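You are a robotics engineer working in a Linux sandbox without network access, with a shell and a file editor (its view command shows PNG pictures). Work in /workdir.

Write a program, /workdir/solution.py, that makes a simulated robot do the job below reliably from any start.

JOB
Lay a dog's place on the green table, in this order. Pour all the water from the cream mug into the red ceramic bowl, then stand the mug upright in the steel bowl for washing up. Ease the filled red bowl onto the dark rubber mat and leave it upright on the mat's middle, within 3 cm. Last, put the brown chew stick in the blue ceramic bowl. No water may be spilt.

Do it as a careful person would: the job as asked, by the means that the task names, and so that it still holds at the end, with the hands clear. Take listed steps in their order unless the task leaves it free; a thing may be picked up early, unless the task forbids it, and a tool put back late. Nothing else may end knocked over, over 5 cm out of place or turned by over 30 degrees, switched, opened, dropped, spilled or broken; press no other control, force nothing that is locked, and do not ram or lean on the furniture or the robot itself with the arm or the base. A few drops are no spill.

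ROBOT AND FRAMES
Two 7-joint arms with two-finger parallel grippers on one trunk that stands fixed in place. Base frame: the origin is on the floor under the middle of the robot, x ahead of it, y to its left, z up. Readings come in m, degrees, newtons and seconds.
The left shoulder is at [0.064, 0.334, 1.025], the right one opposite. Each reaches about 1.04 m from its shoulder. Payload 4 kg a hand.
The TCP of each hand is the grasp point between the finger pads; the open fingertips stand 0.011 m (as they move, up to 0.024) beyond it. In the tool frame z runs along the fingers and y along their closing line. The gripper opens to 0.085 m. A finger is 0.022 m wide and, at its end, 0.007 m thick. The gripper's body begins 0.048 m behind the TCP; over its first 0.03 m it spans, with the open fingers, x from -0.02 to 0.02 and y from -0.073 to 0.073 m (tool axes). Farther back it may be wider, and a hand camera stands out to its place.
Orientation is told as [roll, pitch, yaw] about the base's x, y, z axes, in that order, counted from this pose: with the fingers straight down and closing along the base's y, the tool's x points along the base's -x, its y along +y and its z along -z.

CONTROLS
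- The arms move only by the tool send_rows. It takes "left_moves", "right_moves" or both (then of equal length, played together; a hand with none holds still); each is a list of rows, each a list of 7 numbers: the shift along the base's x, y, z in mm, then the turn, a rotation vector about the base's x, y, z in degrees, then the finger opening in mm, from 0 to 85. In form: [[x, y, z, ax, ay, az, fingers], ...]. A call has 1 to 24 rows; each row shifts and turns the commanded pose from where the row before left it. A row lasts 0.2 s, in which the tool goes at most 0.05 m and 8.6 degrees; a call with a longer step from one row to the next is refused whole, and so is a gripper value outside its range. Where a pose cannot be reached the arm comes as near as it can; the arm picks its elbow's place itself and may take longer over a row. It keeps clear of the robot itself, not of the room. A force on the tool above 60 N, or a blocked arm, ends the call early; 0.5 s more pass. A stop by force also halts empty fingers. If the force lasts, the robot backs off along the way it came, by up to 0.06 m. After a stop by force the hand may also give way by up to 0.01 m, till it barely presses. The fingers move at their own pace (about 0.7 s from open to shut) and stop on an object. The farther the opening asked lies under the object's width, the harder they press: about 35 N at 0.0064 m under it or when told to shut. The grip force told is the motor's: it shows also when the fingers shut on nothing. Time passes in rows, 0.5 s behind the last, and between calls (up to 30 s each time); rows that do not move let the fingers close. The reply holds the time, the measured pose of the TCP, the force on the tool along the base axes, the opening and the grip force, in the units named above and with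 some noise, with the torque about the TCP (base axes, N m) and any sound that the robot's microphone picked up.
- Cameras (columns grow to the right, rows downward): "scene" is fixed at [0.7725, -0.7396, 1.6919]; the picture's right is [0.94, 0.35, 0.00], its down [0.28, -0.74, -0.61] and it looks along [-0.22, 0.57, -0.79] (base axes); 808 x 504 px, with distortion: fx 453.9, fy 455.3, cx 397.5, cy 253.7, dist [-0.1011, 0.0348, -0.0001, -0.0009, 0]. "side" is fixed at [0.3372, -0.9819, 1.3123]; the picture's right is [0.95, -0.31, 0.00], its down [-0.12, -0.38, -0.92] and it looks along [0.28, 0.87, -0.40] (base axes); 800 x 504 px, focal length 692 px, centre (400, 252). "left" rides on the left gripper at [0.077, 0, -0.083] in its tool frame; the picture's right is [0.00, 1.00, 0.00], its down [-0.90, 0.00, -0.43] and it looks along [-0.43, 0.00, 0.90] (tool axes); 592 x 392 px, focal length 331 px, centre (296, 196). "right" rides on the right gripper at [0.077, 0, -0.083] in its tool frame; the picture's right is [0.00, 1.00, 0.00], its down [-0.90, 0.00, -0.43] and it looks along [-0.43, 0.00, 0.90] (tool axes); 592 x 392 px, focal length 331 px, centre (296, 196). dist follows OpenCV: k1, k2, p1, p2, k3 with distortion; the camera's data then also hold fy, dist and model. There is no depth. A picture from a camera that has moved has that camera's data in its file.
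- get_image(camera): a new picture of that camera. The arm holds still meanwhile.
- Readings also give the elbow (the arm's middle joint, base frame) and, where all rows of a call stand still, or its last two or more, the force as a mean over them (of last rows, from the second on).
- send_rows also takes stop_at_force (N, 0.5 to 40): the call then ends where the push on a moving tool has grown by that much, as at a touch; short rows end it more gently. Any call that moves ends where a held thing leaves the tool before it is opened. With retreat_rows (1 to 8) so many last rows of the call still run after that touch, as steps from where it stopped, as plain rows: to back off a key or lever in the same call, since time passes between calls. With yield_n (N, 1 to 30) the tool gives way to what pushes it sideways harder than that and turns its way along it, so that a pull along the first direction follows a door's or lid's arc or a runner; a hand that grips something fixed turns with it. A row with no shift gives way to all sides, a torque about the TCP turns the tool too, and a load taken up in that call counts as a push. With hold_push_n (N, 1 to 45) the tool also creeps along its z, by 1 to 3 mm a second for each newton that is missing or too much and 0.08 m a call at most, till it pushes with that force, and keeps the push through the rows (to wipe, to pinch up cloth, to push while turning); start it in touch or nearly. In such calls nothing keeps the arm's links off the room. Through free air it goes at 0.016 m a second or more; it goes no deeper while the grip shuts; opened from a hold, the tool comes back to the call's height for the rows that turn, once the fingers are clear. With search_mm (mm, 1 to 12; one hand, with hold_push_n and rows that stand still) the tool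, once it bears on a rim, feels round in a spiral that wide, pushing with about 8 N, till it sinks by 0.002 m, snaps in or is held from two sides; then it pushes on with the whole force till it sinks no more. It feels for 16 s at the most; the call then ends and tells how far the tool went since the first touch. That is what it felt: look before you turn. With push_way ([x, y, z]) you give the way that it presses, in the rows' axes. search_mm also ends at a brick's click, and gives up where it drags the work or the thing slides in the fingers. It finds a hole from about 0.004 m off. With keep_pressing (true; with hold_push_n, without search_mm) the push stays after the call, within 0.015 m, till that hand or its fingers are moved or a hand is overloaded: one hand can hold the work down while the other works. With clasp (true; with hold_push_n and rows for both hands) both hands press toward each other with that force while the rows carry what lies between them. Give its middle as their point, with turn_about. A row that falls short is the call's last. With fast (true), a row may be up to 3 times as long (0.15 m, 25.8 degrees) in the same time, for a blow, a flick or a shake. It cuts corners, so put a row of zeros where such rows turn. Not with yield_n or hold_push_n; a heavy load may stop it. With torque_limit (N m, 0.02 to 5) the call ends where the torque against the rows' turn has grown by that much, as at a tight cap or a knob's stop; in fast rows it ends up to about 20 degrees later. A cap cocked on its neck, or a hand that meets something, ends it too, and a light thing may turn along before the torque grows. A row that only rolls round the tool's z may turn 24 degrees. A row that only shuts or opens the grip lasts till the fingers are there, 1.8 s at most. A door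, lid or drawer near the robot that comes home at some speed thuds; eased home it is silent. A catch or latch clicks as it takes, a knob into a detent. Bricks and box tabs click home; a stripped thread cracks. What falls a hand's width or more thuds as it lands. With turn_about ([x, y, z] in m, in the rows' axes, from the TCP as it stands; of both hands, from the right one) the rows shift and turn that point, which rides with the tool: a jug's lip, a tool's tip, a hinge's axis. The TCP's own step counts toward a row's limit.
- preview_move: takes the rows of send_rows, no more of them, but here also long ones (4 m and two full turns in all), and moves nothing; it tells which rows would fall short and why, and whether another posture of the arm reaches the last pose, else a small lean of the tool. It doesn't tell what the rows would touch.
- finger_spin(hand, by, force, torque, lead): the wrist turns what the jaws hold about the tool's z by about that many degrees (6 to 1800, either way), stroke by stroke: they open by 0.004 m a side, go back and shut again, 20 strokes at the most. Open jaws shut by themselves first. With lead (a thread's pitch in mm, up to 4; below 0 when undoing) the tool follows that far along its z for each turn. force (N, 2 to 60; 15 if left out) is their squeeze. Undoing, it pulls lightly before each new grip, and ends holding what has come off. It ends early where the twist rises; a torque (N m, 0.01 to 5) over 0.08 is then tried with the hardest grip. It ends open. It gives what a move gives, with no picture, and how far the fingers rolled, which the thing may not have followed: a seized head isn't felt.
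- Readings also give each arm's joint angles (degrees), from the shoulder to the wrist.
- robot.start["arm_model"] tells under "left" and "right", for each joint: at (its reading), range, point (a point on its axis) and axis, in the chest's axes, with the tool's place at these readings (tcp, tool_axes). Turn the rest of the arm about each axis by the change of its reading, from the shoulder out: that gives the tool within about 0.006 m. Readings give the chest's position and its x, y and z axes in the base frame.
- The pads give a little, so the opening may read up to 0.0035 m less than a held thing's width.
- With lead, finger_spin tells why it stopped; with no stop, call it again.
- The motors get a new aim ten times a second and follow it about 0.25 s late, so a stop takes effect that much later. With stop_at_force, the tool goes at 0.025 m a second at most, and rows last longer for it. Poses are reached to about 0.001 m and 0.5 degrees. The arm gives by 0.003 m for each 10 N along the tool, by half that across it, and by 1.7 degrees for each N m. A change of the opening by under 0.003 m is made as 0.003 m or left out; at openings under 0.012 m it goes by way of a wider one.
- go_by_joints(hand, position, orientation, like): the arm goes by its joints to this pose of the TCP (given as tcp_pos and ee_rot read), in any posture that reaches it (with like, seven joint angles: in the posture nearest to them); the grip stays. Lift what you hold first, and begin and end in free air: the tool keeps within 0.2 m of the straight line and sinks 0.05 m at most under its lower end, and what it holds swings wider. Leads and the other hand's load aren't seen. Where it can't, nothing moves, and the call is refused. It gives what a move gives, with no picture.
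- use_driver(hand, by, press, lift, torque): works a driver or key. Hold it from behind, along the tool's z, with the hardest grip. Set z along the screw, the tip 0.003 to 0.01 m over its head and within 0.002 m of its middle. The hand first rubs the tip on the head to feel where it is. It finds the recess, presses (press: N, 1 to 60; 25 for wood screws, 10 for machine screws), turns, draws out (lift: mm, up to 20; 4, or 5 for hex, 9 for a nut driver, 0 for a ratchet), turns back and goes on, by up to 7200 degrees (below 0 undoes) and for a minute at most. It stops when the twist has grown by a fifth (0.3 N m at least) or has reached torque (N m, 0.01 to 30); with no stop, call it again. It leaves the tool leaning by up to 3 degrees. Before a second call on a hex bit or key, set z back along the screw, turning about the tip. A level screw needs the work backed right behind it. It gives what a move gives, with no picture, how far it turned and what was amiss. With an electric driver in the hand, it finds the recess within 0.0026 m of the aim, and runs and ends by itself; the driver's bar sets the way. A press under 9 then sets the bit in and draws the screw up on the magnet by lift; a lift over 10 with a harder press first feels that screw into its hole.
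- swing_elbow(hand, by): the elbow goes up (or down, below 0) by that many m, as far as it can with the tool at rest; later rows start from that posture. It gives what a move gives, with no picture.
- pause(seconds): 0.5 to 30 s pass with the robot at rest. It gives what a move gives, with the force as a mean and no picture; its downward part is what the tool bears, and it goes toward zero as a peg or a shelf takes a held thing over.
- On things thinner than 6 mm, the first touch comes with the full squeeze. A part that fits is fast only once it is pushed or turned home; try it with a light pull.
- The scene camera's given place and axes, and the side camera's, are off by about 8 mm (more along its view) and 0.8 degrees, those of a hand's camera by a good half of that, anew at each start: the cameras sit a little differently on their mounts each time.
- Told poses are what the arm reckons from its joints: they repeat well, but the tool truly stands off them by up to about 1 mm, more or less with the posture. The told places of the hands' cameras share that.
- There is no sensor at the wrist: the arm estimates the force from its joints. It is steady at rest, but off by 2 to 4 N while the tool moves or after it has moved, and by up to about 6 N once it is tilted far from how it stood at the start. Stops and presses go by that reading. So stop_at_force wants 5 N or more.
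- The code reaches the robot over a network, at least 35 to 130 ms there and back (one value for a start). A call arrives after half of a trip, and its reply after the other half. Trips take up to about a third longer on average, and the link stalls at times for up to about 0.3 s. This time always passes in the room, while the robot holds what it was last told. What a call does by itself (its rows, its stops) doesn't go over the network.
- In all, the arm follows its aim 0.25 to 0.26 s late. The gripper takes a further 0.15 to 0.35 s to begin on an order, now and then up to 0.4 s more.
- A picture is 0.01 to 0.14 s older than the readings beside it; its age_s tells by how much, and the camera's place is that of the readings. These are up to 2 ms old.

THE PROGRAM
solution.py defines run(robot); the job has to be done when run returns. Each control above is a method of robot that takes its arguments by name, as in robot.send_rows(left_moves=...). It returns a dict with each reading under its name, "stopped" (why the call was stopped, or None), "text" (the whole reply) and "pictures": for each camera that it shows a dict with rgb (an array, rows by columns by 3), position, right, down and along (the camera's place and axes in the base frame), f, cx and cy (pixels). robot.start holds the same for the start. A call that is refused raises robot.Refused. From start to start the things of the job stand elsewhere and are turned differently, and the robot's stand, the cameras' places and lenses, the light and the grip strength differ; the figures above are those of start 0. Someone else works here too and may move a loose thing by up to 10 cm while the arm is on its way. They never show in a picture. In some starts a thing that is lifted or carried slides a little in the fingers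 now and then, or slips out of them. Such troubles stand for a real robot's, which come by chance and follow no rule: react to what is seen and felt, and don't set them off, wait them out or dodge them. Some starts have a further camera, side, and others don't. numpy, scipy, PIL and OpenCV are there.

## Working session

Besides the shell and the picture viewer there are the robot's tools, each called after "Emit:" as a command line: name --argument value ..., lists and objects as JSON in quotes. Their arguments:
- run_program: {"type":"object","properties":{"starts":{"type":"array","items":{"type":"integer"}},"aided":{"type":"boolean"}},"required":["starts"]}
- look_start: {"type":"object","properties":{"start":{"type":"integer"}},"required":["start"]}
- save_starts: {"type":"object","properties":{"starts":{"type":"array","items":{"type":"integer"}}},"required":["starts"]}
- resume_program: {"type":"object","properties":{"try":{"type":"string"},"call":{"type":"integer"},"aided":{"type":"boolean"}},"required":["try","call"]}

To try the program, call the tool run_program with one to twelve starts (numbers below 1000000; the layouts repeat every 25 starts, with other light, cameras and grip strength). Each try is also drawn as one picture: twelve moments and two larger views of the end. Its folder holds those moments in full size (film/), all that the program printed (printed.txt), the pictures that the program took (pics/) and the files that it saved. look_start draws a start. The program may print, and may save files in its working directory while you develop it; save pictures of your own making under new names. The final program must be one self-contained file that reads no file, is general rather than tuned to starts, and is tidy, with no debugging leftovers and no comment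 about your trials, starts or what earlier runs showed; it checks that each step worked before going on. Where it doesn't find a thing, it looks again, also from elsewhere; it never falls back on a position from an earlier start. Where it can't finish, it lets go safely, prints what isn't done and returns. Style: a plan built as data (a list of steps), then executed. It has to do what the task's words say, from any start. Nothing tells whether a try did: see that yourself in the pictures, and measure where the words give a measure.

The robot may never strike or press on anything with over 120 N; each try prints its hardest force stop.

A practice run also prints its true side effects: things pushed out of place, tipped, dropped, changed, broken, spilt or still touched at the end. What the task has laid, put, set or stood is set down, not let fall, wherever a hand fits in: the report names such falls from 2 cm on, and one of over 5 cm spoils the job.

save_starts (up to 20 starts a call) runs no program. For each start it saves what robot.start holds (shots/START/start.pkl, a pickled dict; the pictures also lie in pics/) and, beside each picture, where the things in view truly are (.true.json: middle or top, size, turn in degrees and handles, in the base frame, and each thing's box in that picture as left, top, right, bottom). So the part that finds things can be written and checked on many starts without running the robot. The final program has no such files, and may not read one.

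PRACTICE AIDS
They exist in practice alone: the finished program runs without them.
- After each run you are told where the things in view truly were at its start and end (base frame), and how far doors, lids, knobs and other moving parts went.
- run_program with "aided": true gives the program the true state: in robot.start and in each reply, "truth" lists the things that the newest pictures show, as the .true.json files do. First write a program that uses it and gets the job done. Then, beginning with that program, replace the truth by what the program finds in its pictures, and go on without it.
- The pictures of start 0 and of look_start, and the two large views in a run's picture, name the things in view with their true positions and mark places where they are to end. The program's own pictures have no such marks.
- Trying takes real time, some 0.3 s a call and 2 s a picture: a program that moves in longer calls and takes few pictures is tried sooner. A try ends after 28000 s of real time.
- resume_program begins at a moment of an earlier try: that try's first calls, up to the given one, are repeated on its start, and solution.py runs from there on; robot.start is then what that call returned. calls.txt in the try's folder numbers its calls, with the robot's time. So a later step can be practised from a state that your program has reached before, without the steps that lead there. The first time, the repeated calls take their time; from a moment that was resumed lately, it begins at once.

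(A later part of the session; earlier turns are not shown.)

```bash
cd /workdir && sed -n 225,365p dev/p3_job.py
```

```text
    def ways_to_take(self, hand, name, grasps):
        """Rehearse coming down to each (grasp, cost) of a thing in each posture. What was tried before costs more."""
        arm, thing = self.rig.arms[hand], self.eyes.pose(name)
        tried = [pose for *what, pose in self.tried if what == [name, hand]]
        grasps = [(grasp, cost + 0.15 * sum(not differ(thing @ grasp, pose, 0.2, 15.0) for pose in tried))
                  for grasp, cost in grasps if distance((thing @ grasp @ WRIST)[:3], arm.shoulder) < 0.73]
        grasps = sorted(grasps, key=lambda option: option[1])[:60]
        entries = [thing @ grasp @ shift(z=-STANDOFF) for grasp, _ in grasps]
        courses = [Course(arm, joints, entry, grasp, cost=cost, choices={"entry": (entry, joints)})
                   for (grasp, cost), entry, postures in zip(grasps, entries, arm.postures(entries) if entries else [])
                   for joints in postures]
        entered = {}
        for course in sorted(extend(courses, self.room(hand), hand_balls(OPEN), self.ways_up), key=lambda c: c.ease - c.cost):
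            entry, joints = course["entry"]
            entered[joints.tobytes()] = replace(course, pose=entry, joints=joints,
                                                choices={**course.choices, "posture": course.joints})
        return extend(list(entered.values()), self.room(hand, name), hand_balls(HANDLING[name].opening),
                      lambda course: [([thing @ course.grasp], 0.0, {})])

    def carry(self, courses, name, options):
        """Rehearse each (poses of the thing, cost, choices) of options(course) with the thing in the hand."""
        def tool_options(course):
            return [([pose @ course.grasp for pose in poses], cost, choices) for poses, cost, choices in options(course)]

        handling = HANDLING[name]
        return courses and extend(courses, self.room(courses[0].arm.hand, name), hand_balls(np.mean(handling.widths)),
                                  tool_options, handling.balls)

    def leave(self, courses, name, lift):
        """Rehearse lowering the thing until it rests `lift` above the table, and drawing back from it."""
        def options(course):
            goal = level(course.thing, lift) @ course.grasp
            return [([goal, goal @ shift(z=-STANDOFF)], 0.0, {})]

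        return courses and extend(best(courses, 60), self.room(courses[0].arm.hand, name),
                                  hand_balls(HANDLING[name].opening), options)

    # Moving the empty hands

    def go_near(self, hand, pose):
        """Go to a pose in free air, or as near as the arm comes without stretching; tell whether there was a way."""
        arm = self.rig.arms[hand]
        *away, above = (pose @ WRIST)[:3] - arm.shoulder
        excess = max(0.0, 1 - np.sqrt(0.70 ** 2 - above ** 2) / np.hypot(*away))
        pose = shift(*(-excess * np.array(away))) @ pose
        joints = np.radians([[0, 15, 0, 80, 0, 70, 0]])
        for _ in range(30):
            joints, _ = arm.step(joints, pose[None])
        return self.rig.repose(hand, pose, joints[0])

    def park(self, hand):
        """Rise into the free air and wait at the hand's own side."""
        x, _, z = self.rig.pose(hand)[:3, 3]
        if z < 1.08 or x > self.eyes.table[1, 0] - 0.28:
            here = self.here(hand)
            ways = best(extend(here, self.room(hand), hand_balls(self.rig.width(hand)), self.ways_up), 1)
            self.rig.move(hand, ways[0]["way up"] if ways else next(self.ways_up(here[0]))[0], 0.15)
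        self.go_near(hand, shift(0.30, 1.55 * self.rig.arms[hand].shoulder[1], 1.22) @ leaning(10))
        self.rig.grip(hand, OPEN)

    def clear_hands(self):
        """Put down what is held and take both hands out of the way."""
        if self.hold:
            self.put_down()
        for hand in sorted(HANDS, key=lambda hand: self.rig.pose(hand)[2, 3]):
            self.park(hand)

    # Taking, carrying and setting down

    def take(self, name, grasps, onward):
        """Take a thing, unless it is held, with the hand, grasp and posture that suit onward(courses) best."""
        if self.hold:
            return
        courses = [course for hand in HANDS for course in onward(best(self.ways_to_take(hand, name, grasps), 40))]
        for course in best(courses, 8):
            if self.rig.repose(course.arm.hand, course["way up"][-1], course["posture"]):
                break
        else:
            raise Setback(f"no way was found to take the {name} to where it belongs")
        rig, hand, handling, planned = self.rig, course.arm.hand, HANDLING[name], self.eyes.pose(name)
        self.set_down.discard(name)
        self.tried.append((name, hand, planned @ course.grasp))
        rig.move(hand, [course["way up"][0], course["entry"][0]])
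        try:
            rig.grip(hand, handling.opening)
            self.watch(name, planned, self.look(hand))
            for standoff in (0.065, 0.04, 0.02, 0.0):
                if rig.move(hand, [self.eyes.pose(name) @ course.grasp @ shift(z=-standoff)], 0.04, touch=GUARD_FORCE):
                    raise Setback(f"the hand touched something on its way to the {name}")
                if not self.watch(name, planned, self.look(hand)) and not self.eyes.lift(name, planned[:2, 3]):
                    raise Setback(f"no camera shows the {name} before the hand")
            rig.grip(hand, handling.grip)
            if not handling.widths[0] < rig.width(hand) < handling.widths[1]:
                rig.grip(hand, handling.opening)
                raise Setback(f"the fingers missed the {name}")
        except Setback:
            rig.move(hand, [course["entry"][0]], 0.06)
            raise
        grasp = np.linalg.inv(self.eyes.pose(name)) @ rig.pose(hand)
        self.hold = Hold(name, hand, grasp, grasp)
        self.eyes.forget(name)
        self.bring([raised(self.held_pose(), JUST_CLEAR)], speed=0.015)

    def held_pose(self):
        return self.rig.pose(self.hold.hand) @ np.linalg.inv(self.hold.grasp)

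    def still_held(self):
        return self.rig.width(self.hold.hand) > HANDLING[self.hold.name].widths[0]

    def look_at_load(self):
        """See that the thing is still in the fingers, and how it lies in them."""
        hold = self.hold
        if not self.still_held():
            raise Setback(f"the {hold.name} has slipped out of the fingers")
        view, shape, tool = self.look(hold.hand), SHAPES[hold.name], self.rig.pose(hold.hand)
        edges, pivot = [(shape.colour, at_height(shape.top, shape.height), at_height(shape.normals, 0.0))], 0.10
        if hold.name == "mug" and self.poured:
            edges.append(("light", ring(0.035, MUG.floor, 24), -ring(1.0, count=24)))
        elif hold.name == "mug":
            pivot = 0.02    # only the mug's dark floor shows how it has pivoted, and the water hides that
        fits = (fit_grasp(view, edges, pivot, tool, hold.grasp, reach) for reach in (0.005, 0.012, 0.024))
        grasp, share = max(fits, key=lambda fit: fit[1])
        if share > 0.55 and differ(grasp, hold.grasp, 0.003, 3.0):
            hold.grasp = grasp
        return view

    def bring(self, poses, target=None, speed=None, turn_speed=None):
        """Carry the held thing through the poses, with a look at it after each leg.

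        On the way to a target, the grip has to stay good and the target in its place; tell whether it was last seen.
        """
        hold, handling = self.hold, HANDLING[self.hold.name]
        pace = speed or handling.speed, turn_speed or handling.turn_speed
        planned = target and self.eyes.pose(target)
        path = Path([self.held_pose(), *poses])
        durations = path.durations(*pace)
        seen = False
        for times in np.linspace(0, durations.sum(), 16 * int(np.ceil(durations.sum() / LEG_TIME)) + 1)[1:].reshape(-1, 16):
            self.rig.move(hold.hand, path.at(times, durations) @ hold.grasp, *pace)
            view = self.look_at_load()
            if target and hold.spoilt:
```

```bash
cd /workdir && cat dev/p2_plan.py
```

```text
# ---------------------------------------------------------------- rehearsing motions

class Arm:
    """Kinematics of one arm, for many postures at once."""

    def __init__(self, start, hand):
        model = start["arm_model"][hand]
        chest, origin = np.array(start["chest axes"]).T, np.array(start["chest position"])
        self.hand = hand
        self.zero = np.radians(model["at"])
        self.low, self.high = np.radians(model["range"]).T
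        self.points = np.array(model["point"]) @ chest.T + origin
        self.axes = np.array(model["axis"]) @ chest.T
        self.axes /= np.linalg.norm(self.axes, axis=1, keepdims=True)
        self.cross = np.array([np.cross(np.eye(3), axis) for axis in self.axes])
        self.tcp = chest @ model["tcp"] + origin
        self.tool_axes = chest @ np.array(model["tool_axes"]).T
        self.shoulder = self.points[1]

    def frames(self, joints):
        """The tool's poses, and a point and the direction of each joint's axis."""
        count = len(joints)
        rotation, offset = np.tile(np.eye(3), (count, 1, 1)), np.zeros((count, 3))
        points, axes = np.empty((count, 7, 3)), np.empty((count, 7, 3))
        for j, cross in enumerate(self.cross):
            points[:, j] = rotation @ self.points[j] + offset
            axes[:, j] = rotation @ self.axes[j]
            angle = (joints[:, j] - self.zero[j])[:, None, None]
            rotation = rotation @ (np.eye(3) + np.sin(angle) * cross + (1 - np.cos(angle)) * (cross @ cross))
            offset = points[:, j] - rotation @ self.points[j]
        tools = np.tile(np.eye(4), (count, 1, 1))
        tools[:, :3, :3], tools[:, :3, 3] = rotation @ self.tool_axes, rotation @ self.tcp + offset
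        return tools, points, axes

    def step(self, joints, goals):
        """The least joint motion toward the goals, as the controller makes it, and the miss before it."""
        tools, points, axes = self.frames(joints)
        jacobian = np.concatenate([np.cross(axes, tools[:, None, :3, 3] - points), 0.3 * axes], axis=2)
        twist = np.cross(tools[:, :3, :3], goals[:, :3, :3], axis=1).sum(axis=2) / 2
        error = np.concatenate([goals[:, :3, 3] - tools[:, :3, 3], 0.3 * twist], axis=1)
        square = jacobian.transpose(0, 2, 1) @ jacobian + 2e-4 * np.eye(6)
        change = (jacobian @ np.linalg.solve(square, error[..., None]))[..., 0]
        change *= np.minimum(1, 0.4 / (np.abs(change).max(axis=1, keepdims=True) + 1e-9))
        return joints + change, np.linalg.norm(error, axis=1) + (np.einsum(
            "nij,nij->n", tools[:, :3, :3], goals[:, :3, :3]) < 1)

    def postures(self, goals, seeds=24):
        """For each goal, the distinct elbow-up postures that reach it."""
        goals = np.repeat(goals, seeds, axis=0)
        spread = np.random.default_rng(0).uniform(-1, 1, (len(goals), 7))
        joints = np.radians([0, 40, 0, 90, 0, 0, 0] + spread * [70, 30, 90, 30, 130, 100, 130])
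        for _ in range(30):
            joints, miss = self.step(joints, goals)
            joints = np.clip(wrap(joints, 2 * np.pi), self.low, self.high)
        found = []
        for group, misses in zip(joints.reshape(-1, seeds, 7), miss.reshape(-1, seeds)):
            distinct = []
            for posture in group[(misses < 1e-3) & (group[:, 1] > -0.2) & (np.abs(group[:, 2]) < 2.0)]:
                if all(np.abs(posture - other).max() > 0.35 for other in distinct):
                    distinct.append(posture)
            found.append(distinct)
        return found


WRIST = np.array([0.0, 0.0, -0.31, 1.0])


def hand_balls(opening):
    """Balls (x, y, z, radius) in the tool frame that cover the hand; the first two are the finger tips."""
    half, advance = opening / 2, 0.013 * (1 - (opening / OPEN) ** 2)
    finger = [(half + 0.003, advance + 0.002, 0.009), (half + 0.008, advance - 0.020, 0.012),
              (half + 0.018, advance - 0.040, 0.015), (half / 2 + 0.036, advance / 2 - 0.058, 0.015),
              (0.058, -0.078, 0.016)]
    body = [(0, 0, -0.078, 0.03), (0, 0, -0.115, 0.045), (0.085, 0, -0.098, 0.021),
            (0.05, 0, -0.145, 0.04), (-0.045, 0, -0.098, 0.025)]
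    wrist = [(0, 0, z, 0.048) for z in (-0.16, -0.21, -0.26, -0.31)]
    return np.array([(0, side * y, z, r) for y, z, r in finger for side in (-1, 1)] + body + wrist)


def link_points(points):
    """Points along the upper arm and the forearm."""
    part = np.linspace(0, 1, 5)[None, :, None]
    return np.concatenate([points[:, [a]] * (1 - part) + points[:, [b]] * part for a, b in ((1, 3), (3, 5))], axis=1)


@dataclass
class Room:
    """What an arm has to keep clear of. Tubes stand upright: (x, y, inner radius, outer radius, top)."""
    table: np.ndarray
    clutter: Clutter
    tubes: list
    robot_balls: np.ndarray

    def clearance(self, centres, radii):
        """The gaps of balls to the things on the table, and to what may stand or hang beyond its far and side edges."""
        (_, right), (far, left) = self.table
        x, y, z = np.moveaxis(centres, -1, 0)
        sides = [(far + 0.015 - x, 0.0), (far - 0.11 - x, 1.18 - z), (np.minimum(y - right, left - y) + 0.07, z - 0.94),
                 (self.clutter.beside(centres[..., :2]), z - Clutter.TOP)]
        for tube_x, tube_y, inner, outer, top in self.tubes:
            away = np.hypot(x - tube_x, y - tube_y)
            sides.append((np.maximum(away - outer, inner - away), z - top))
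        return np.min([np.hypot(np.maximum(beside, 0), np.maximum(above, 0)) for beside, above in sides], axis=0) - radii

    def free_floor(self, xy):
        """How much bare table there is round spots."""
        gaps = [(xy - self.table[0]).min(axis=-1), (self.table[1] - xy).min(axis=-1), self.clutter.beside(xy)]
        return np.min(gaps + [np.linalg.norm(xy - tube[:2], axis=-1) - tube[3] for tube in self.tubes], axis=0)


def ease(arm, room, joints, balls, load=None):
    """How comfortable postures are: 1 is roomy, 0 is at a joint's end or touching something.

    load holds, for each posture, balls round the held thing in the tool frame.
    """
    tools, points, _ = arm.frames(joints)
    travel = np.degrees(np.minimum(joints - arm.low, arm.high - joints))
    travel[:, 3] = np.minimum(travel[:, 3], np.degrees(joints[:, 3]) - 8)
    hand, links = carry_points(tools, balls[:, :3]), link_points(points)
    bulky = balls[:, 3] > 0.02
    column = np.array([[*arm.shoulder[:2], z, 0.07] for z in (0.78, 0.86, 0.94, 1.02)])

    def gap(centres, radii, obstacles):
        spans = np.linalg.norm(centres[:, :, None] - obstacles[:, :3], axis=-1)
        return (spans - obstacles[:, 3] - np.reshape(radii, (-1, 1))).min(axis=(1, 2))

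    measures = [
        np.ones(len(joints)),
        (travel.min(axis=1) - 2) / 15,
        (room.clearance(hand, balls[:, 3]) / np.where(bulky, 0.025, 0.010)).min(axis=1),
        (hand[:, bulky, 2] - balls[bulky, 3] - TABLE_Z).min(axis=1) / 0.02,
        room.clearance(links, 0.055).min(axis=1) / 0.04,
        (links[:, :, 2].min(axis=1) - TABLE_Z - 0.12) / 0.05,
        (gap(hand[:, bulky], balls[bulky, 3], np.r_[room.robot_balls, column]) - 0.02) / 0.04,
        (gap(links[:, 2:], 0.055, room.robot_balls) - 0.02) / 0.04]
    if load is not None:
        measures.append(room.clearance(carry_points(tools, load[..., :3]), load[..., 3]).min(axis=1) / 0.012)
    return np.min(measures, axis=0)


@dataclass
class Course:
    """A rehearsed motion so far: where it ends, its tightest spot, its cost and the choices made.

    grasp is the tool's pose in the frame of the thing that is taken.
    """
    arm: Arm
    joints: np.ndarray
    pose: np.ndarray
    grasp: np.ndarray
    ease: float = 1.0
    cost: float = 0.0
    choices: dict = field(default_factory=dict)

    @property
    def thing(self):
        return self.pose @ np.linalg.inv(self.grasp)

    def __getitem__(self, name):
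        return self.choices[name]


def best(courses, keep):
    """The best few courses, with two postures at most for the same motion."""
    kept, seen = [], {}
    for course in sorted(courses, key=lambda c: c.cost - c.ease):
        key = (course.arm.hand, course.pose.round(3).tobytes(), course.grasp.round(3).tobytes())
        seen[key] = seen.get(key, 0) + 1
        if seen[key] <= 2:
            kept.append(course)
    return kept[:keep]


def extend(courses, room, balls, options, load=None):
    """Rehearse each (tool poses, cost, choices) of options(course) after each course; keep the feasible ones."""
    trials = [(course, Path([course.pose, *poses]).steps(), cost, choices)
              for course in courses for poses, cost, choices in options(course)]
    if not trials:
        return []
    arm = courses[0].arm
    joints = np.array([trial[0].joints for trial in trials])
    comfort = np.array([trial[0].ease for trial in trials])
    lengths = np.array([len(trial[1]) for trial in trials])
    if load is not None:
        centres = carry_points(np.linalg.inv([trial[0].grasp for trial in trials]), load[:, :3])
        load = np.concatenate([centres, np.broadcast_to(load[:, 3:], (len(trials), len(load), 1))], axis=2)
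    for index in range(lengths.max()):
        live = np.flatnonzero((comfort > 0) & (lengths > index))
        if not len(live):
            break
        goals = np.array([trials[i][1][index] for i in live])
        moved = joints[live]
        for _ in range(3):
            moved, miss = arm.step(moved, goals)
        smooth = (32 - np.degrees(np.abs(moved - joints[live]).max(axis=1))) / 14
        roomy = ease(arm, room, moved, balls, None if load is None else load[live])
        comfort[live] = np.min([comfort[live], smooth, roomy, np.where(miss < 0.003, 1, -1)], axis=0)
        joints[live] = moved
    return [replace(course, joints=q, pose=steps[-1], ease=c, cost=course.cost + cost, choices={**course.choices, **choices})
            for (course, steps, cost, choices), q, c in zip(trials, joints, comfort) if c > 0]
```

```bash
cd /workdir && sed -n 1,330p dev/p1_see.py
```

```text
# ---------------------------------------------------------------- seeing

def ramp(values, low, high):
    return np.clip((values - low) / (high - low), 0, 1)


def chroma(rgb):
    """The logarithms of red over green and of blue over green."""
    logs = np.log(rgb + 4)
    return logs[..., [0, 2]] - logs[..., [1]]


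def white_point(rgb):
    """The chroma that grey things have in a camera."""
    values = chroma(cv2.blur(rgb.astype(np.float32), (5, 5)))[rgb.mean(axis=2) > 25]
    white = np.zeros(2, np.float32)
    for _ in range(4):
        near = values[np.linalg.norm(values - white, axis=1) < 0.08]
        white = np.median(near, axis=0) if len(near) else white
    return white


def colour_maps(rgb, white):
    """For each colour, how surely (0 to 1) each pixel has it; and the logarithm of its light."""
    red, blue = np.moveaxis(chroma(rgb) - white, -1, 0)
    hue = np.degrees(np.arctan2(-blue, red))
    strength = np.hypot(red, blue)
    glare = ramp(rgb[..., 1] / max(np.percentile(rgb[..., 1], 99.97), 190), 0.80, 0.89)
    grey = 1 - ramp(strength, 0.07, 0.13)
    cream = np.maximum(ramp(strength, 0.05, 0.09) * ramp(hue, 42, 54) * ramp(hue, 110, 95), glare)
    return {
        "green": ramp(-red, 0.04, 0.10) * ramp(-blue, -0.04, 0.02),
        "grey": grey,
        "cream": cream,
        "steel": np.maximum(grey, cream),
        "brown": ramp(strength, 0.15, 0.27) * ramp(hue, 18, 26) * ramp(hue, 66, 56),
        "red": ramp(red, 0.25, 0.50) * ramp(hue, 24, 16),
        "blue": ramp(blue, 0.08, 0.20),
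        "light": np.log(rgb[..., 1] + 4),
    }


class Camera:
    """A camera as it stood for one picture. mount is how it sits off its told place, and is learnt as we go."""

    def __init__(self, name, picture, mount):
        self.name, self.mount = name, mount
        self.told = np.eye(4)
        self.told[:3] = np.column_stack([picture[key] for key in ("right", "down", "along", "position")])
        self.focal = np.array([picture["f"], picture.get("fy", picture["f"])])
        self.centre = np.array([picture["cx"], picture["cy"]]) - 0.5
        self.distortion = np.asarray(picture.get("dist", np.zeros(5)), float)

    def pose(self, mount=None):
        return self.told @ nudge(self.mount if mount is None else mount)

    @property
    def eye(self):
        return self.pose()[:3, 3]

    def project(self, points, mount=None):
        pose = self.pose(mount)
        local = (points - pose[:3, 3]) @ pose[:3, :3]
        flat = np.clip(local[..., :2] / np.maximum(local[..., 2:], 1e-3), -2, 2)
        if self.distortion.any():
            k1, k2, p1, p2, k3 = self.distortion
            x, y = flat[..., 0], flat[..., 1]
            r2 = x * x + y * y
            scale = np.maximum(1 + r2 * (k1 + r2 * (k2 + r2 * k3)), 0.7)
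            flat = np.stack([x * scale + 2 * p1 * x * y + p2 * (r2 + 2 * x * x),
                             y * scale + p1 * (r2 + 2 * y * y) + 2 * p2 * x * y], axis=-1)
        return self.centre + self.focal * flat

    def pixel_size(self, point):
        return distance(point, self.eye) / self.focal[0]


class View:
    """One picture, its colours, and the pixels that are clear of the robot and its load."""

    def __init__(self, camera, rgb, white):
        self.camera, self.white = camera, white
        self.rgb = cv2.GaussianBlur(rgb.astype(np.float32), (0, 0), 0.8)
        self.colours = colour_maps(self.rgb, white)
        self.clear = np.ones(self.rgb.shape[:2], np.float32)

    def without(self, points):
        """The clear pixels, less what the hull of the points covers."""
        hull = cv2.convexHull(np.round(self.camera.project(points)).astype(np.int32))
        return cv2.fillConvexPoly(self.clear.copy(), hull, 0)

    def hide(self, balls):
        """Mark what balls (x, y, z, radius) cover as not seen."""
        eye, along = self.camera.eye, self.camera.pose()[:3, 2]
        for *centre, radius in balls:
            if (centre - eye) @ along > radius:
                across = np.linalg.svd((centre - eye)[None])[2][1:]
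                self.clear = self.without(centre + ring(radius, count=16)[:, :2] @ across)

    def sample(self, image, points):
        """The image's values at a two-dimensional array of points in the room."""
        pixels = self.camera.project(points).astype(np.float32)
        return cv2.remap(image, pixels[..., 0], pixels[..., 1], cv2.INTER_LINEAR)


@dataclass(frozen=True)
class Shape:
    """A thing's outline: points of its top and foot with their outward normals, and how it is searched."""
    colour: str
    height: float
    top: np.ndarray
    foot: np.ndarray
    normals: np.ndarray
    inset: float
    step: float
    yaws: tuple = (0.0,)

    def hull(self, margin):
        """Points around the thing, in its own frame."""
        return np.r_[at_height(self.top + margin * self.normals, self.height),
                     at_height(self.foot + margin * self.normals, 0.0)]

    def outline(self, places, eye, lift=0.0):
        """The silhouette from the eye at places (x, y, yaw), laid into the plane of the thing's top."""
        cos, sin = heading(places[:, 2]).T
        turned = np.array([[cos, sin], [-sin, cos]]).transpose(2, 0, 1)
        top, foot = (points @ turned + places[:, None, :2] for points in (self.top, self.foot))
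        normals = self.normals @ turned
        above = eye[2] - TABLE_Z - lift
        foot = eye[:2] + (foot - eye[:2]) * (above - self.height) / above
        on_top = ((top - foot) * normals).sum(axis=-1) >= 0
        return np.where(on_top[..., None], top, foot), normals, on_top


def round_shape(colour, vessel, mirror=False):
    """A mirroring vessel's outside shows the table, so that only its rim counts."""
    normals = ring(1.0, count=48)[:, :2]
    foot = 0.0 if mirror else vessel.foot_radius
    return Shape(colour, vessel.height, vessel.radius * normals, foot * normals, normals, 0.005, 0.005)


def box_shape(colour, size, counts, inset, step):
    points, normals = [], []
    for axis, sign in product((0, 1), (-1, 1)):
        for part in np.linspace(-0.45, 0.45, counts[axis]) * (0.5 if counts[axis] < 5 else 1):
            normal = sign * np.eye(2)[axis]
            points.append(normal * size[axis] / 2 + np.eye(2)[1 - axis] * part * size[1 - axis])
            normals.append(normal)
    points = np.array(points)
    return Shape(colour, size[2], points, points, np.array(normals), inset, step, tuple(np.arange(0.0, 180, 5)))


SHAPES = {
    "steel bowl": round_shape("steel", VESSELS["steel bowl"], mirror=True),
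    "blue bowl": round_shape("blue", VESSELS["blue bowl"]),
    "mat": box_shape("grey", MAT_SIZE, (10, 12), 0.010, 0.010),
    "red bowl": round_shape("red", BOWL),
    "mug": round_shape("cream", MUG),
    "stick": box_shape("brown", STICK_SIZE, (4, 12), 0.005, 0.004),
}


def outline_scores(view, shape, centres, lift=0.0):
    """For each yaw and centre: how well the outline has the thing's colour inside and another outside."""
    z, cell = TABLE_Z + lift + shape.height, 0.002
    low, high = centres.min(axis=(0, 1)) - 0.19, centres.max(axis=(0, 1)) + 0.19
    plane = at_height(grid(low, high, cell), z)
    colour, clear = view.sample(view.colours[shape.colour], plane), view.sample(view.clear, plane)

    def cells(points):
        index = np.clip(np.round((points - low) / cell).astype(int), 0, np.array(colour.shape) - 1)
        return index[..., 0], index[..., 1]

    span = 2 * int(np.abs(shape.top).max(axis=0).min() / cell) + 1
    likely = cv2.blur(colour, (span, span))[cells(centres)] > 0.08
    scores = np.zeros((len(shape.yaws), *likely.shape))
    for index, yaw in enumerate(shape.yaws):
        points, normals, _ = shape.outline(at_height(centres[likely], yaw), view.camera.eye, lift)
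        inner, outer = cells(points - normals * shape.inset), cells(points + normals * (shape.inset + 0.001))
        match = colour[inner] * (1 - colour[outer])
        scores[index][likely] = (clear[inner] * clear[outer] * (match - 0.25)).mean(axis=1) / 0.75
    return scores


def edge_offsets(view, colour, points, normals, reach):
    """How far along their normals the picture's edges lie from the points, and how plain each edge is."""
    unit = view.camera.pixel_size(points.mean(axis=0)) / 3
    count, band = int(reach / unit) + 1, 7
    along = np.arange(-count - band - 4, count + band + 5) * unit
    line = points[:, None] + along[:, None] * normals[:, None]
    sums = np.cumsum(view.sample(view.colours[colour], line), axis=1)
    inner = (sums[:, band:-band] - sums[:, :-2 * band]) / band
    outer = (sums[:, 2 * band:] - sums[:, band:-band]) / band
    contrast = (inner - outer)[:, 4:-4]
    change = np.linalg.norm(np.gradient(np.sqrt(view.sample(view.rgb, line)), axis=1), axis=2)
    rows = np.arange(len(points))[:, None]
    window = contrast.argmax(axis=1)[:, None] + band + 4 + np.arange(-4, 5)
    peak = np.take_along_axis(window, change[rows, window].argmax(axis=1)[:, None], axis=1) + np.arange(-2, 3)
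    weights = change[rows, peak] - change[rows, peak].min(axis=1, keepdims=True) + 1e-6
    clear = view.sample(view.clear, line)[rows, window].min(axis=1) > 0.99
    return (along[peak] * weights).sum(axis=1) / weights.sum(axis=1), ramp(contrast.max(axis=1), 0.25, 0.6) * clear


@dataclass
class Sighting:
    """A thing's outline fitted to one picture."""
    camera: Camera
    place: np.ndarray
    z: float
    spread: float
    share: float

    def __post_init__(self):
        middle = np.r_[self.place[:2], self.z]
        self.pixel = self.camera.project(middle)
        self.weight = self.camera.pixel_size(middle) / np.hypot(self.spread, 0.0004)


def fit_outline(view, shape, place, lift=0.0):
    """Fit the outline to the edges near a place; None if too little of it is there."""
    place, z, swell = np.array(place, float), TABLE_Z + lift + shape.height, 0.0
    pixel = view.camera.pixel_size(np.r_[place[:2], z])
    turns = len(shape.yaws) > 1
    for reach in (1.5 * shape.step, 0.003, 0.0015):
        points, normals, on_top = (part[0] for part in shape.outline(place[None], view.camera.eye, lift))
        offsets, plain = edge_offsets(view, shape.colour, at_height(points + swell * normals, z),
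                                      at_height(normals, 0.0), reach + pixel)
        arms = points - place[:2]
        swing = np.radians(arms[:, 0] * normals[:, 1] - arms[:, 1] * normals[:, 0]) * turns
        design = np.column_stack([normals, swing, np.ones(len(points))])
        restraint = np.diag([0.01, 0.01, 1e-8, 1.0])
        misses = offsets - np.median(offsets)
        for tolerance in np.geomspace(reach, 0.0004, 6) + 0.6 * pixel:
            weights = plain * np.where(on_top, 1.0, 0.3) / (1 + (misses / tolerance) ** 2) ** 2
            square = design.T @ (design * weights[:, None]) + restraint
            change = np.linalg.solve(square, design.T @ (weights * offsets) - [0, 0, 0, swell])
            misses = offsets - design @ change
        place, swell = place + change[:3], swell + change[3]
    fitting = (plain > 0.5) & (np.abs(misses) < 0.001 + pixel)
    visible = view.sample(view.clear, at_height(points, z)[None])[0] > 0.99
    if fitting.mean() < 0.25 or fitting.sum() < 0.45 * visible.sum() or abs(swell) > 0.003 + pixel:
        return None
    looseness = np.sqrt(np.linalg.eigvalsh(np.linalg.inv(square)[:2, :2])[-1])
    return Sighting(view.camera, place, z, looseness * (pixel + 0.0004), fitting.mean())


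def sight_near(view, shape, xy, radius, lift=0.0):
    """The best fit of a shape within a radius of a spot, or None."""
    centres = grid(np.asarray(xy) - radius, np.asarray(xy) + radius + 1e-6, shape.step)
    scores = outline_scores(view, shape, centres, lift)
    yaw, i, j = np.unravel_index(scores.argmax(), scores.shape)
    return fit_outline(view, shape, (*centres[i, j], shape.yaws[yaw]), lift) if scores.max() > 0.12 else None


def sight_rim(view, place, radius, lift):
    """The mug's rim within a radius of a place, or None. It is told from its mirror image by being lighter."""
    z = TABLE_Z + lift + MUG.height
    centres = at_height(grid(place[:2] - radius, place[:2] + radius, 0.001), z).reshape(-1, 1, 3)
    inner, outer = (centres + ring(MUG.radius + offset) for offset in (-0.0022, 0.0018))
    light = view.colours["light"]
    lighter = ramp(view.sample(light, inner) - view.sample(light, outer), 0.0, 0.3)
    creamy = view.sample(view.colours["cream"], inner).mean(axis=1) > 0.5
    shares = (lighter * view.sample(view.clear, outer)).mean(axis=1) * creamy
    if shares.max() < 0.55:
        return None
    middle = centres[shares > 0.95 * shares.max(), 0].mean(axis=0)
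    return Sighting(view.camera, np.r_[middle[:2], place[2]], z, 0.001 + view.camera.pixel_size(middle), shares.max())


def search(views, shape, table):
    """Where on the table the views together see a shape best, or None."""
    centres = grid(table[0] - 0.01, table[1] + 0.01, shape.step)
    slack = np.ones((2 * int(0.012 / shape.step) + 1,) * 2, np.uint8)
    total = sum(cv2.blur(cv2.dilate(outline_scores(view, shape, centres).max(axis=0), slack), (3, 3)) for view in views)
    return centres[np.unravel_index(total.argmax(), total.shape)] if total.max() > 0.7 else None


def handle_direction(views, xy):
    """The way the mug's handle points, from where cream stands out beside the mug's body."""
    arc = np.radians(np.linspace(-50, 50, 9))
    profile = np.c_[MUG.radius + 0.033 * np.cos(arc), 0.052 + 0.033 * np.sin(arc)]
    yaws = np.arange(0.0, 360, 3)
    points = np.concatenate([xy + profile[:, :1] * heading(yaws)[:, None],
                             np.tile(TABLE_Z + profile[:, 1:], (len(yaws), 1, 1))], axis=2)
    aside = at_height(0.015 * heading(yaws + 90), 0.0)[:, None]
    total = np.zeros(len(yaws))
    for view in views:
        clear, cream = view.without(carry_points(standing(xy), SHAPES["mug"].hull(0.002))), view.colours["cream"]
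        flanks = (view.sample(cream * clear, points + aside) + view.sample(cream * clear, points - aside)) / 2
        total += (view.sample(clear, points) * (view.sample(cream, points) - 0.3 - 0.5 * flanks)).mean(axis=1)
    return yaws[sum(np.roll(total, step) for step in range(-2, 3)).argmax()]


def fit_grasp(view, edges, pivot, tool, grasp, first_reach):
    """The tool's pose in the frame of the thing that it holds, as its own camera shows it, and the share that fits.

    edges lists (colour, points, normals) in the thing's frame. The thing slides mainly in the plane
    of the finger pads, and may have turned in it by about `pivot` (radians).
    """
    marks, normals = (np.concatenate([edge[part] for edge in edges]) for part in (1, 2))
    owners = np.concatenate([[colour] * len(points) for colour, points, _ in edges])
    doubt = np.array([0.006, 0.0015, 0.006, 0.03, pivot, 0.03, 0.0007])
    eye, to_thing, slide = view.camera.eye, np.linalg.inv(grasp), np.zeros(7)

    def outline(values):
        return carry_points(tool @ nudge(values) @ to_thing, marks + values[6] * normals)

    for reach in np.geomspace(first_reach, 0.002, 3):
        axes = (tool @ nudge(slide) @ to_thing)[:3, :3]
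        points, outward = outline(slide), normals @ axes.T
        offsets, plain = np.hstack([edge_offsets(view, colour, points[owners == colour], outward[owners == colour], reach)
                                    for colour, _, _ in edges])
        planes = np.cross(points + offsets[:, None] * outward - eye, np.cross(axes[:, 2], outward))
        planes /= np.linalg.norm(planes, axis=1, keepdims=True)

        def gaps(values):
            return ((outline(values) - eye) * planes).sum(axis=1)

        def misses(values):
            scaled = gaps(values) / (reach / 4)
            return np.r_[plain * scaled / np.sqrt(1 + scaled ** 2) * reach / 0.002, values / doubt]

        slide = least_squares(misses, slide, x_scale=doubt, max_nfev=30).x
    fitting = (plain > 0.5) & (np.abs(gaps(slide)) < 0.001)
    visible = view.sample(view.clear, points[None])[0] > 0.99
    return grasp @ np.linalg.inv(nudge(slide)), fitting.sum() / max(visible.sum(), 17)


def mug_shows_water(view, mug):
```

```bash
cd /workdir && sed -n 331,700p dev/p1_see.py; ls; df -h /workdir | tail -1
```

```text
    """Whether the bottom of the mug at this pose looks grey, as under water, rather than brownish."""
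    bottom = carry_points(mug, np.array([ring(radius, MUG.floor, 24) for radius in (0.006, 0.012, 0.018)]))
    red, blue = chroma(np.median(view.sample(view.rgb, bottom), axis=(0, 1))) - view.white
    return red - blue < 0.17


def table_outline(views):
    """The green top's near right and far left corners, or None."""
    cell = 0.005
    centres = grid((0.1, -0.9), (1.4, 1.0), cell)
    plane = at_height(centres, TABLE_Z)
    green = np.max([view.sample(view.colours["green"] * view.clear, plane) for view in views], axis=0)
    mask = cv2.morphologyEx((cv2.blur(green, (3, 3)) > 0.6).astype(np.uint8), cv2.MORPH_OPEN, np.ones((7, 7), np.uint8))
    count, labels, stats, _ = cv2.connectedComponentsWithStats(mask)
    if count < 2 or stats[1:, cv2.CC_STAT_AREA].max() * cell ** 2 < 0.05:
        return None
    top = labels == 1 + stats[1:, cv2.CC_STAT_AREA].argmax()
    rows, columns = (np.flatnonzero(top.sum(axis=axis) * cell > 0.12) for axis in (1, 0))
    if not len(rows) or not len(columns):
        return None
    return np.array([centres[rows[0], columns[0]] - 0.008, centres[rows[-1], columns[-1]] + 0.008])


class Clutter:
    """Whatever else stands on the table: the part of it that no view shows bare and no known thing explains."""
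    CELL, OVERHANG, TOP = 0.005, 0.022, TABLE_Z + 0.18

    def __init__(self, table, views=(), hulls=()):
        self.corner = table[0] + 0.02
        plane = at_height(grid(self.corner, table[1] - 0.02, self.CELL), TABLE_Z)
        covered, bare = np.zeros((2, *plane.shape[:2]), np.uint8)
        for view in views:
            seen = view.sample(np.min([view.clear, *map(view.without, hulls)], axis=0), plane) > 0.9
            green = cv2.blur(view.sample(view.colours["green"], plane), (3, 3)) > 0.5
            covered, bare = covered | (seen & ~green), bare | (seen & green)
        for hull in hulls:
            cv2.fillConvexPoly(bare, cv2.convexHull(((hull[:, :2] - self.corner) / self.CELL)[:, ::-1].astype(np.int32)), 1)
        mask = cv2.morphologyEx(covered & (1 - bare), cv2.MORPH_OPEN, cv2.getStructuringElement(cv2.MORPH_ELLIPSE, (11, 11)),
                                borderValue=0)
        self.gaps = np.minimum(cv2.distanceTransform(1 - mask, cv2.DIST_L2, 5) * self.CELL, 1.0)

    def beside(self, xy):
        """How far spots lie from it."""
        cells = (xy - self.corner) / self.CELL
        index = np.clip(np.round(cells), 0, np.array(self.gaps.shape) - 1).astype(int)
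        outside = np.linalg.norm(cells - index, axis=-1) * self.CELL
        return np.hypot(self.gaps[index[..., 0], index[..., 1]], outside) - self.OVERHANG


class Eyes:
    """Keeps track of where the things are, and learns from them how each camera sits on its mount.

    A place is (x, y, yaw). A stay is the list of sightings of a thing while it has not moved.
    Until the table is seen, the space in front of the robot stands in for it.
    """

    def __init__(self, start):
        self.whites = {camera: white_point(picture["rgb"]) for camera, picture in start["pictures"].items()}
        self.mounts = {camera: np.zeros(6) for camera in self.whites}
        self.fixed_cameras = [camera for camera in self.whites if camera not in HANDS]
        self.places, self.stays, self.past_stays = {}, {}, []
        self.table = np.array([(0.25, -0.6), (0.9, 0.6)])
        self.clutter = Clutter(self.table)

    def view(self, camera, picture):
        return View(Camera(camera, picture, self.mounts[camera]), picture["rgb"], self.whites[camera])

    def lift(self, name, xy):
        """How high above the table a thing rests at a spot."""
        home = HOMES.get(name)
        at_home = home and home.support in self.places and distance(xy[:2], self.places[home.support][:2]) < home.reach
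        return home.lift if at_home else 0.0

    def pose(self, name):
        place = self.places[name]
        return standing(place, self.lift(name, place), place[2])

    def sight(self, name, views, place, radius):
        """The sightings of a thing within a radius of a place."""
        lift = self.lift(name, place)
        sightings = [sight_rim(view, place, min(radius, 0.03), lift) if name == "mug" and lift
                     else sight_near(view, SHAPES[name], place[:2], radius, lift) for view in views]
        return [seen for seen in sightings if seen]

    def forget(self, name):
        """End the stay of a thing that has left its place."""
        if len(self.stays.get(name, ())) > 1:
            self.past_stays.append(self.stays[name])
        self.stays[name] = []

    def note(self, name, sightings):
        """Take in new sightings of a thing; they replace older ones from the same viewpoints."""
        surest = min(sightings, key=lambda seen: seen.spread)
        if name not in self.places or distance(surest.place[:2], self.places[name][:2]) > 0.003 + 3 * surest.spread:
            self.forget(name)
            self.places[name] = np.r_[surest.place[:2], self.places.get(name, surest.place)[2]]
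        if name not in VESSELS and (surest.share > 0.6 or not self.stays[name]):
            self.places[name][2] += wrap(surest.place[2] - self.places[name][2], 180)
        for seen in sightings:
            self.stays[name] = [old for old in self.stays[name] if distance(old.camera.eye, seen.camera.eye) > 0.005] + [seen]

    def calibrate(self):
        """Fit the cameras' mounts and the things' places to all sightings together."""
        names = [name for name, stay in self.stays.items() if stay]
        stays = [self.stays[name] for name in names] + self.past_stays[:8]
        if not stays:
            return
        doubt = np.array([[0.004] * 3 + [0.008] * 3 if camera in HANDS else [0.010] * 3 + [0.014] * 3
                          for camera in self.mounts])
        by_camera = {}
        for index, stay in enumerate(stays):
            for seen in stay:
                by_camera.setdefault(seen.camera, []).append((index, seen.z, *seen.pixel, seen.weight))
        by_camera = {camera: np.array(rows) for camera, rows in by_camera.items()}

        def split(values):
            return dict(zip(self.mounts, values[:doubt.size].reshape(-1, 6))), values[doubt.size:].reshape(-1, 2)

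        def misses(values):
            mounts, spots = split(values)
            parts = [values[:doubt.size] / doubt.ravel()]
            for camera, rows in by_camera.items():
                pixels = camera.project(np.c_[spots[rows[:, 0].astype(int)], rows[:, 1]], mounts[camera.name])
                parts.append(np.arcsinh((pixels - rows[:, 2:4]) * rows[:, 4:]).ravel())
            return np.concatenate(parts)

        guess = np.r_[np.ravel(list(self.mounts.values())),
                      np.ravel([np.median([seen.place[:2] for seen in stay], axis=0) for stay in stays])]
        mounts, spots = split(least_squares(misses, guess, x_scale=0.005, ftol=1e-4, max_nfev=40).x)
        for camera, mount in mounts.items():
            self.mounts[camera][:] = mount
        for name, spot in zip(names, spots):
            self.places[name][:2] = spot

    def locate(self, name, views):
        """Sightings of a thing: where it last was, else anywhere on the table, else where it belongs."""
        if name in self.places:
            sightings = self.sight(name, views, self.places[name], 0.012)
            if sum(seen.share for seen in sightings) > 0.7:
                return sightings
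        support = self.places.get(HOMES[name].support) if name in HOMES else None
        for spot in (search(views, SHAPES[name], self.table), support):
            if spot is not None and (sightings := self.sight(name, views, np.r_[spot[:2], 0.0], 0.03)):
                return sightings
        return []

    def see_table(self, views):
        outline = table_outline(views)
        self.table = self.table if outline is None else outline

    def survey(self, views):
        """Find the table and everything on it; return the names of the things that were not found."""
        self.see_table(views)
        missing = []
        for name in SHAPES:
            if sightings := self.locate(name, views):
                self.note(name, sightings)
            else:
                missing.append(name)
                self.forget(name)
                self.places.pop(name, None)
        self.calibrate()
        if "mug" in self.places and not self.lift("mug", self.places["mug"]):
            self.places["mug"][2] = handle_direction(views, self.places["mug"][:2])
        hulls = [carry_points(self.pose(name), SHAPES[name].hull(0.008)) for name in self.places]
        self.clutter = Clutter(self.table, views, hulls)
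        return missing

    def follow(self, name, view):
        """Find a thing again near its place; tell whether the view shows it."""
        place = self.places[name]
        for radius, swing, share in ((0.012, 20, 0.25), (0.13, 90, 0.45)):
            sightings = [seen for seen in self.sight(name, [view], place, radius) if seen.share >= share
                         and (name in VESSELS or abs(wrap(seen.place[2] - place[2], 180)) <= swing)]
            if sightings:
                self.note(name, sightings)
                self.calibrate()
                return True
        return False
__pycache__
build.sh
clean.py
dev
e1.py
e2.py
e3.py
ed.py
ev.py
ev2.py
ev3.py
evb.py
evb2.py
evm.py
evm2.py
fz.py
im.py
lay.py
mem.py
mkbowl.py
mont.py
old
pics
pl.py
pm.py
pourpics.py
rep33.py
rp.py
runs
shots
solution.py
start0
summ.py
t1.py
t2.py
t3.py
t4.py
t5.py
t6.py
t7.py
t8.py
t9.py
tb.py
tr.py
v
vb.py
wet.py
wet2.py
/dev/vda        252G  6.3G   75G   8% /
```

```bash
cd /workdir && ls runs | tail -30; cat dev/hook_drop.py; for s in 55 56; do echo == $s; cat runs/022*$s*/printed.txt 2>/dev/null || ls runs/022*; done
```

```text
019_start29
019_start32
019_start33
019_start38
020_start32
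020_start33
020_start34
020_start35
020_start36
020_start37
020_start38
020_start39
021_start40
021_start41
021_start50
021_start51
021_start52
021_start53
021_start55
021_start56
021_start57
021_start58
022_start50
022_start51
022_start52
022_start53
022_start54
022_start55
022_start56
022_start57


def dev_hooks():
    import os
    start = int(os.getcwd().split('start')[-1].split('_')[0].split('/')[0])
    kind = start % 2
    if kind == 0: del PLAN[1:4]
    else: del PLAN[3:]
    done = []
    _home = Job.set_home
    def set_home(job):
        if not done:
            done.append(1)
            rig, hand = job.rig, job.hold.hand
            if start % 4 == 3: rig.move(hand, [shift(0.012, -0.012) @ rig.pose(hand)])
            print('  EMULATED drop of the', job.hold.name)
            rig.grip(hand, HANDLING[job.hold.name].opening); rig.grip(hand, HANDLING[job.hold.name].grip)
            job.look_at_load()
        _home(job)
    Job.set_home = set_home
== 55
[0] look  [14] pour  [36]   slide mug 3.4 mm 0.1 deg
[43] stand [49]   EMULATED drop of the mug
[51]   setback: the mug has slipped out of the fingers
[51] look  [67] stand [81]   setback: the right hand fell short of its goal
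[81] look  [82]   setback: the right hand fell short of its goal
[82] look  [99] the d real 367 s, cpu 18 s, 304 MB
== 56
[0] look  [14] put t [33]   EMULATED drop of the stick
[35]   setback: the stick has slipped out of the fingers
[35] look  [52] put t [75] look  [90] the d real 275 s, cpu 15 s, 300 MB
```

```bash
cd /workdir && sed -n 205,226p dev/p3_job.py; cat rp.py tr.py im.py; python3 -m pyflakes clean.py; awk 'length > 120' clean.py | wc -l; awk '{ if (length > m) m = length } END { print m }' clean.py
```

```text
            tubes += [(*(pose @ [x, 0, 0, 1])[:2], inner, outer, pose[2, 3] + SHAPES[name].height)
                      for x, inner, outer in parts]
        mast = [(0.0, 0.0, z, 0.06) for z in np.arange(0.8, 1.8, 0.1)]
        return Room(self.eyes.table, self.eyes.clutter, tubes, np.r_[mast, self.rig.balls(other(hand))])

    def here(self, hand):
        grasp = self.hold.grasp if self.hold else np.eye(4)
        return [Course(self.rig.arms[hand], self.rig.joints(hand), self.rig.pose(hand), grasp)]

    def ways_up(self, course):
        """Ways from a low pose to the free air, away from the wall, where the arm may change its posture."""
        x, _, z = course.pose[:3, 3]
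        back = min(0.0, self.eyes.table[1, 0] - 0.30 - x)
        for height, outward in product((1.09, 1.16), (0.0, 0.08)):
            away = course.pose[:2, 3] - course.arm.shoulder[:2]
            aside = outward * away / np.linalg.norm(away) if back == 0 else (back, 0.0)
            rise = max(height - z, 0.0)
            poses = [raised(course.pose, min(rise, 0.06)), shift(*aside, rise) @ course.pose]
            yield poses, outward / 4, {"way up": poses}

    def ways_to_take(self, hand, name, grasps):
        """Rehearse coming down to each (grasp, cost) of a thing in each posture. What was tried before costs more."""
"""offline replay helpers"""
import pickle,glob,cv2,numpy as np,importlib.util,sys
from lay import fromtruth
def load(run):
    run=str(run)
    if '_' in run and 'start' not in run: a,b=run.split('_'); run=f'{int(a):03d}_start{b}'
    d=glob.glob(f'/workdir/runs/{int(run):03d}_*')[0] if run.isdigit() else '/workdir/runs/'+run
    f=open(d+'/log.pkl','rb'); L=[]
    while True:
        try: e=pickle.load(f)
        except Exception: return L
        if isinstance(e,list): return e
        L.append(e)
def un(rep):
    r={k:v for k,v in rep.items() if k!='truth'}
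    r['pictures']={c:{**{k:v for k,v in p.items() if k!='png'},'rgb':cv2.imdecode(p['png'],1)} for c,p in rep.get('pictures',{}).items()}
    return r
def mod(path='/workdir/clean.py'):
    spec=importlib.util.spec_from_file_location('m',path); m=importlib.util.module_from_spec(spec); sys.modules['m']=m; spec.loader.exec_module(m); return m
class End(BaseException): pass
class Fake:
    class Refused(Exception): pass
    def __init__(s,log,stop=None,hook=None): s.log=log; s.i=0; s.start=un(log[0][2]); s.stop=stop or len(log)-1; s.hook=hook
    def __getattr__(s,name):
        def f(**kw):
            if s.hook: s.hook(s.i)
            if s.i>=s.stop: raise End('end of log')
            s.i+=1; n,k,r=s.log[s.i]
            if n!=name or k.get('camera')!=kw.get('camera'): raise End(f'mismatch at {s.i}: {n} {k.get("camera")} vs {name} {kw.get("camera")}')
            if 'refused' in r: raise s.Refused(r['refused'])
            return un(r)
        return f
def things(rep):
    t=rep.get('truth'); 
    if t is None: return []
    return t
from rp import *
import os
# usage: tr.py dir first last [thing]
L=load(sys.argv[1]); a,b=int(sys.argv[2]),int(sys.argv[3]); nm=sys.argv[4] if len(sys.argv)>4 else None
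hand=None
for i in range(a,min(b+1,len(L))):
    n,k,r=L[i]
    if 'refused' in r: print(i,n,'REFUSED',r['refused'][:150]); continue
    if n=='get_image':
        T=[t for t in r.get('truth',[]) if nm and nm in t['name']]
        print(i,'img',k['camera'],[(t['centre'],t.get('yaw'),t.get('tilt'),t.get('foot_top_z')) for t in T]); continue
    hand='left' if 'left_moves' in k else 'right' if 'right_moves' in k else k.get('hand',hand) or 'right'
    rows=k.get(hand+'_moves')
    print(i,n[:4],hand[0],len(rows) if rows else '', 'ask %.0f'%rows[-1][6] if rows else '', 't%.0f'%r['t'],r[hand+'_tcp_pos'],r[hand+'_ee_rot'],'F',r[hand+'_wrist_force'],'w',r[hand+'_opening'],'g',r[hand+'_gripper_force'],(r['stopped'] or '')[:30],*[v for kk,v in r.items() if 'sound' in kk])
# usage: im.py cols scale run:call ...
from rp import *
from mont import mont
ims=[]; cache={}
for a in sys.argv[3:]:
    run,cs=a.split(':'); L=cache.setdefault(run,None) or load(run); cache[run]=L
    for c in cs.split(','):
        if '-' in c: lo,hi=map(int,c.split('-')); idx=[i for i in range(lo,min(hi+1,len(L))) if L[i][2].get('pictures')]
        else: idx=[int(c)]
        for i in idx:
            for cam,p in un(L[i][2])['pictures'].items():
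                im=p['rgb'].copy()
                if im.shape[1]>600: im=cv2.resize(im,(592,int(im.shape[0]*592/im.shape[1])),interpolation=cv2.INTER_AREA)
                cv2.putText(im,f'{run}:{i} {cam}',(5,18),0,0.6,(255,255,0),2); ims.append(im)
mont(ims,int(sys.argv[1]),'/workdir/v/a.png',float(sys.argv[2]))
13
127
python3.13: No module named pyflakes
```

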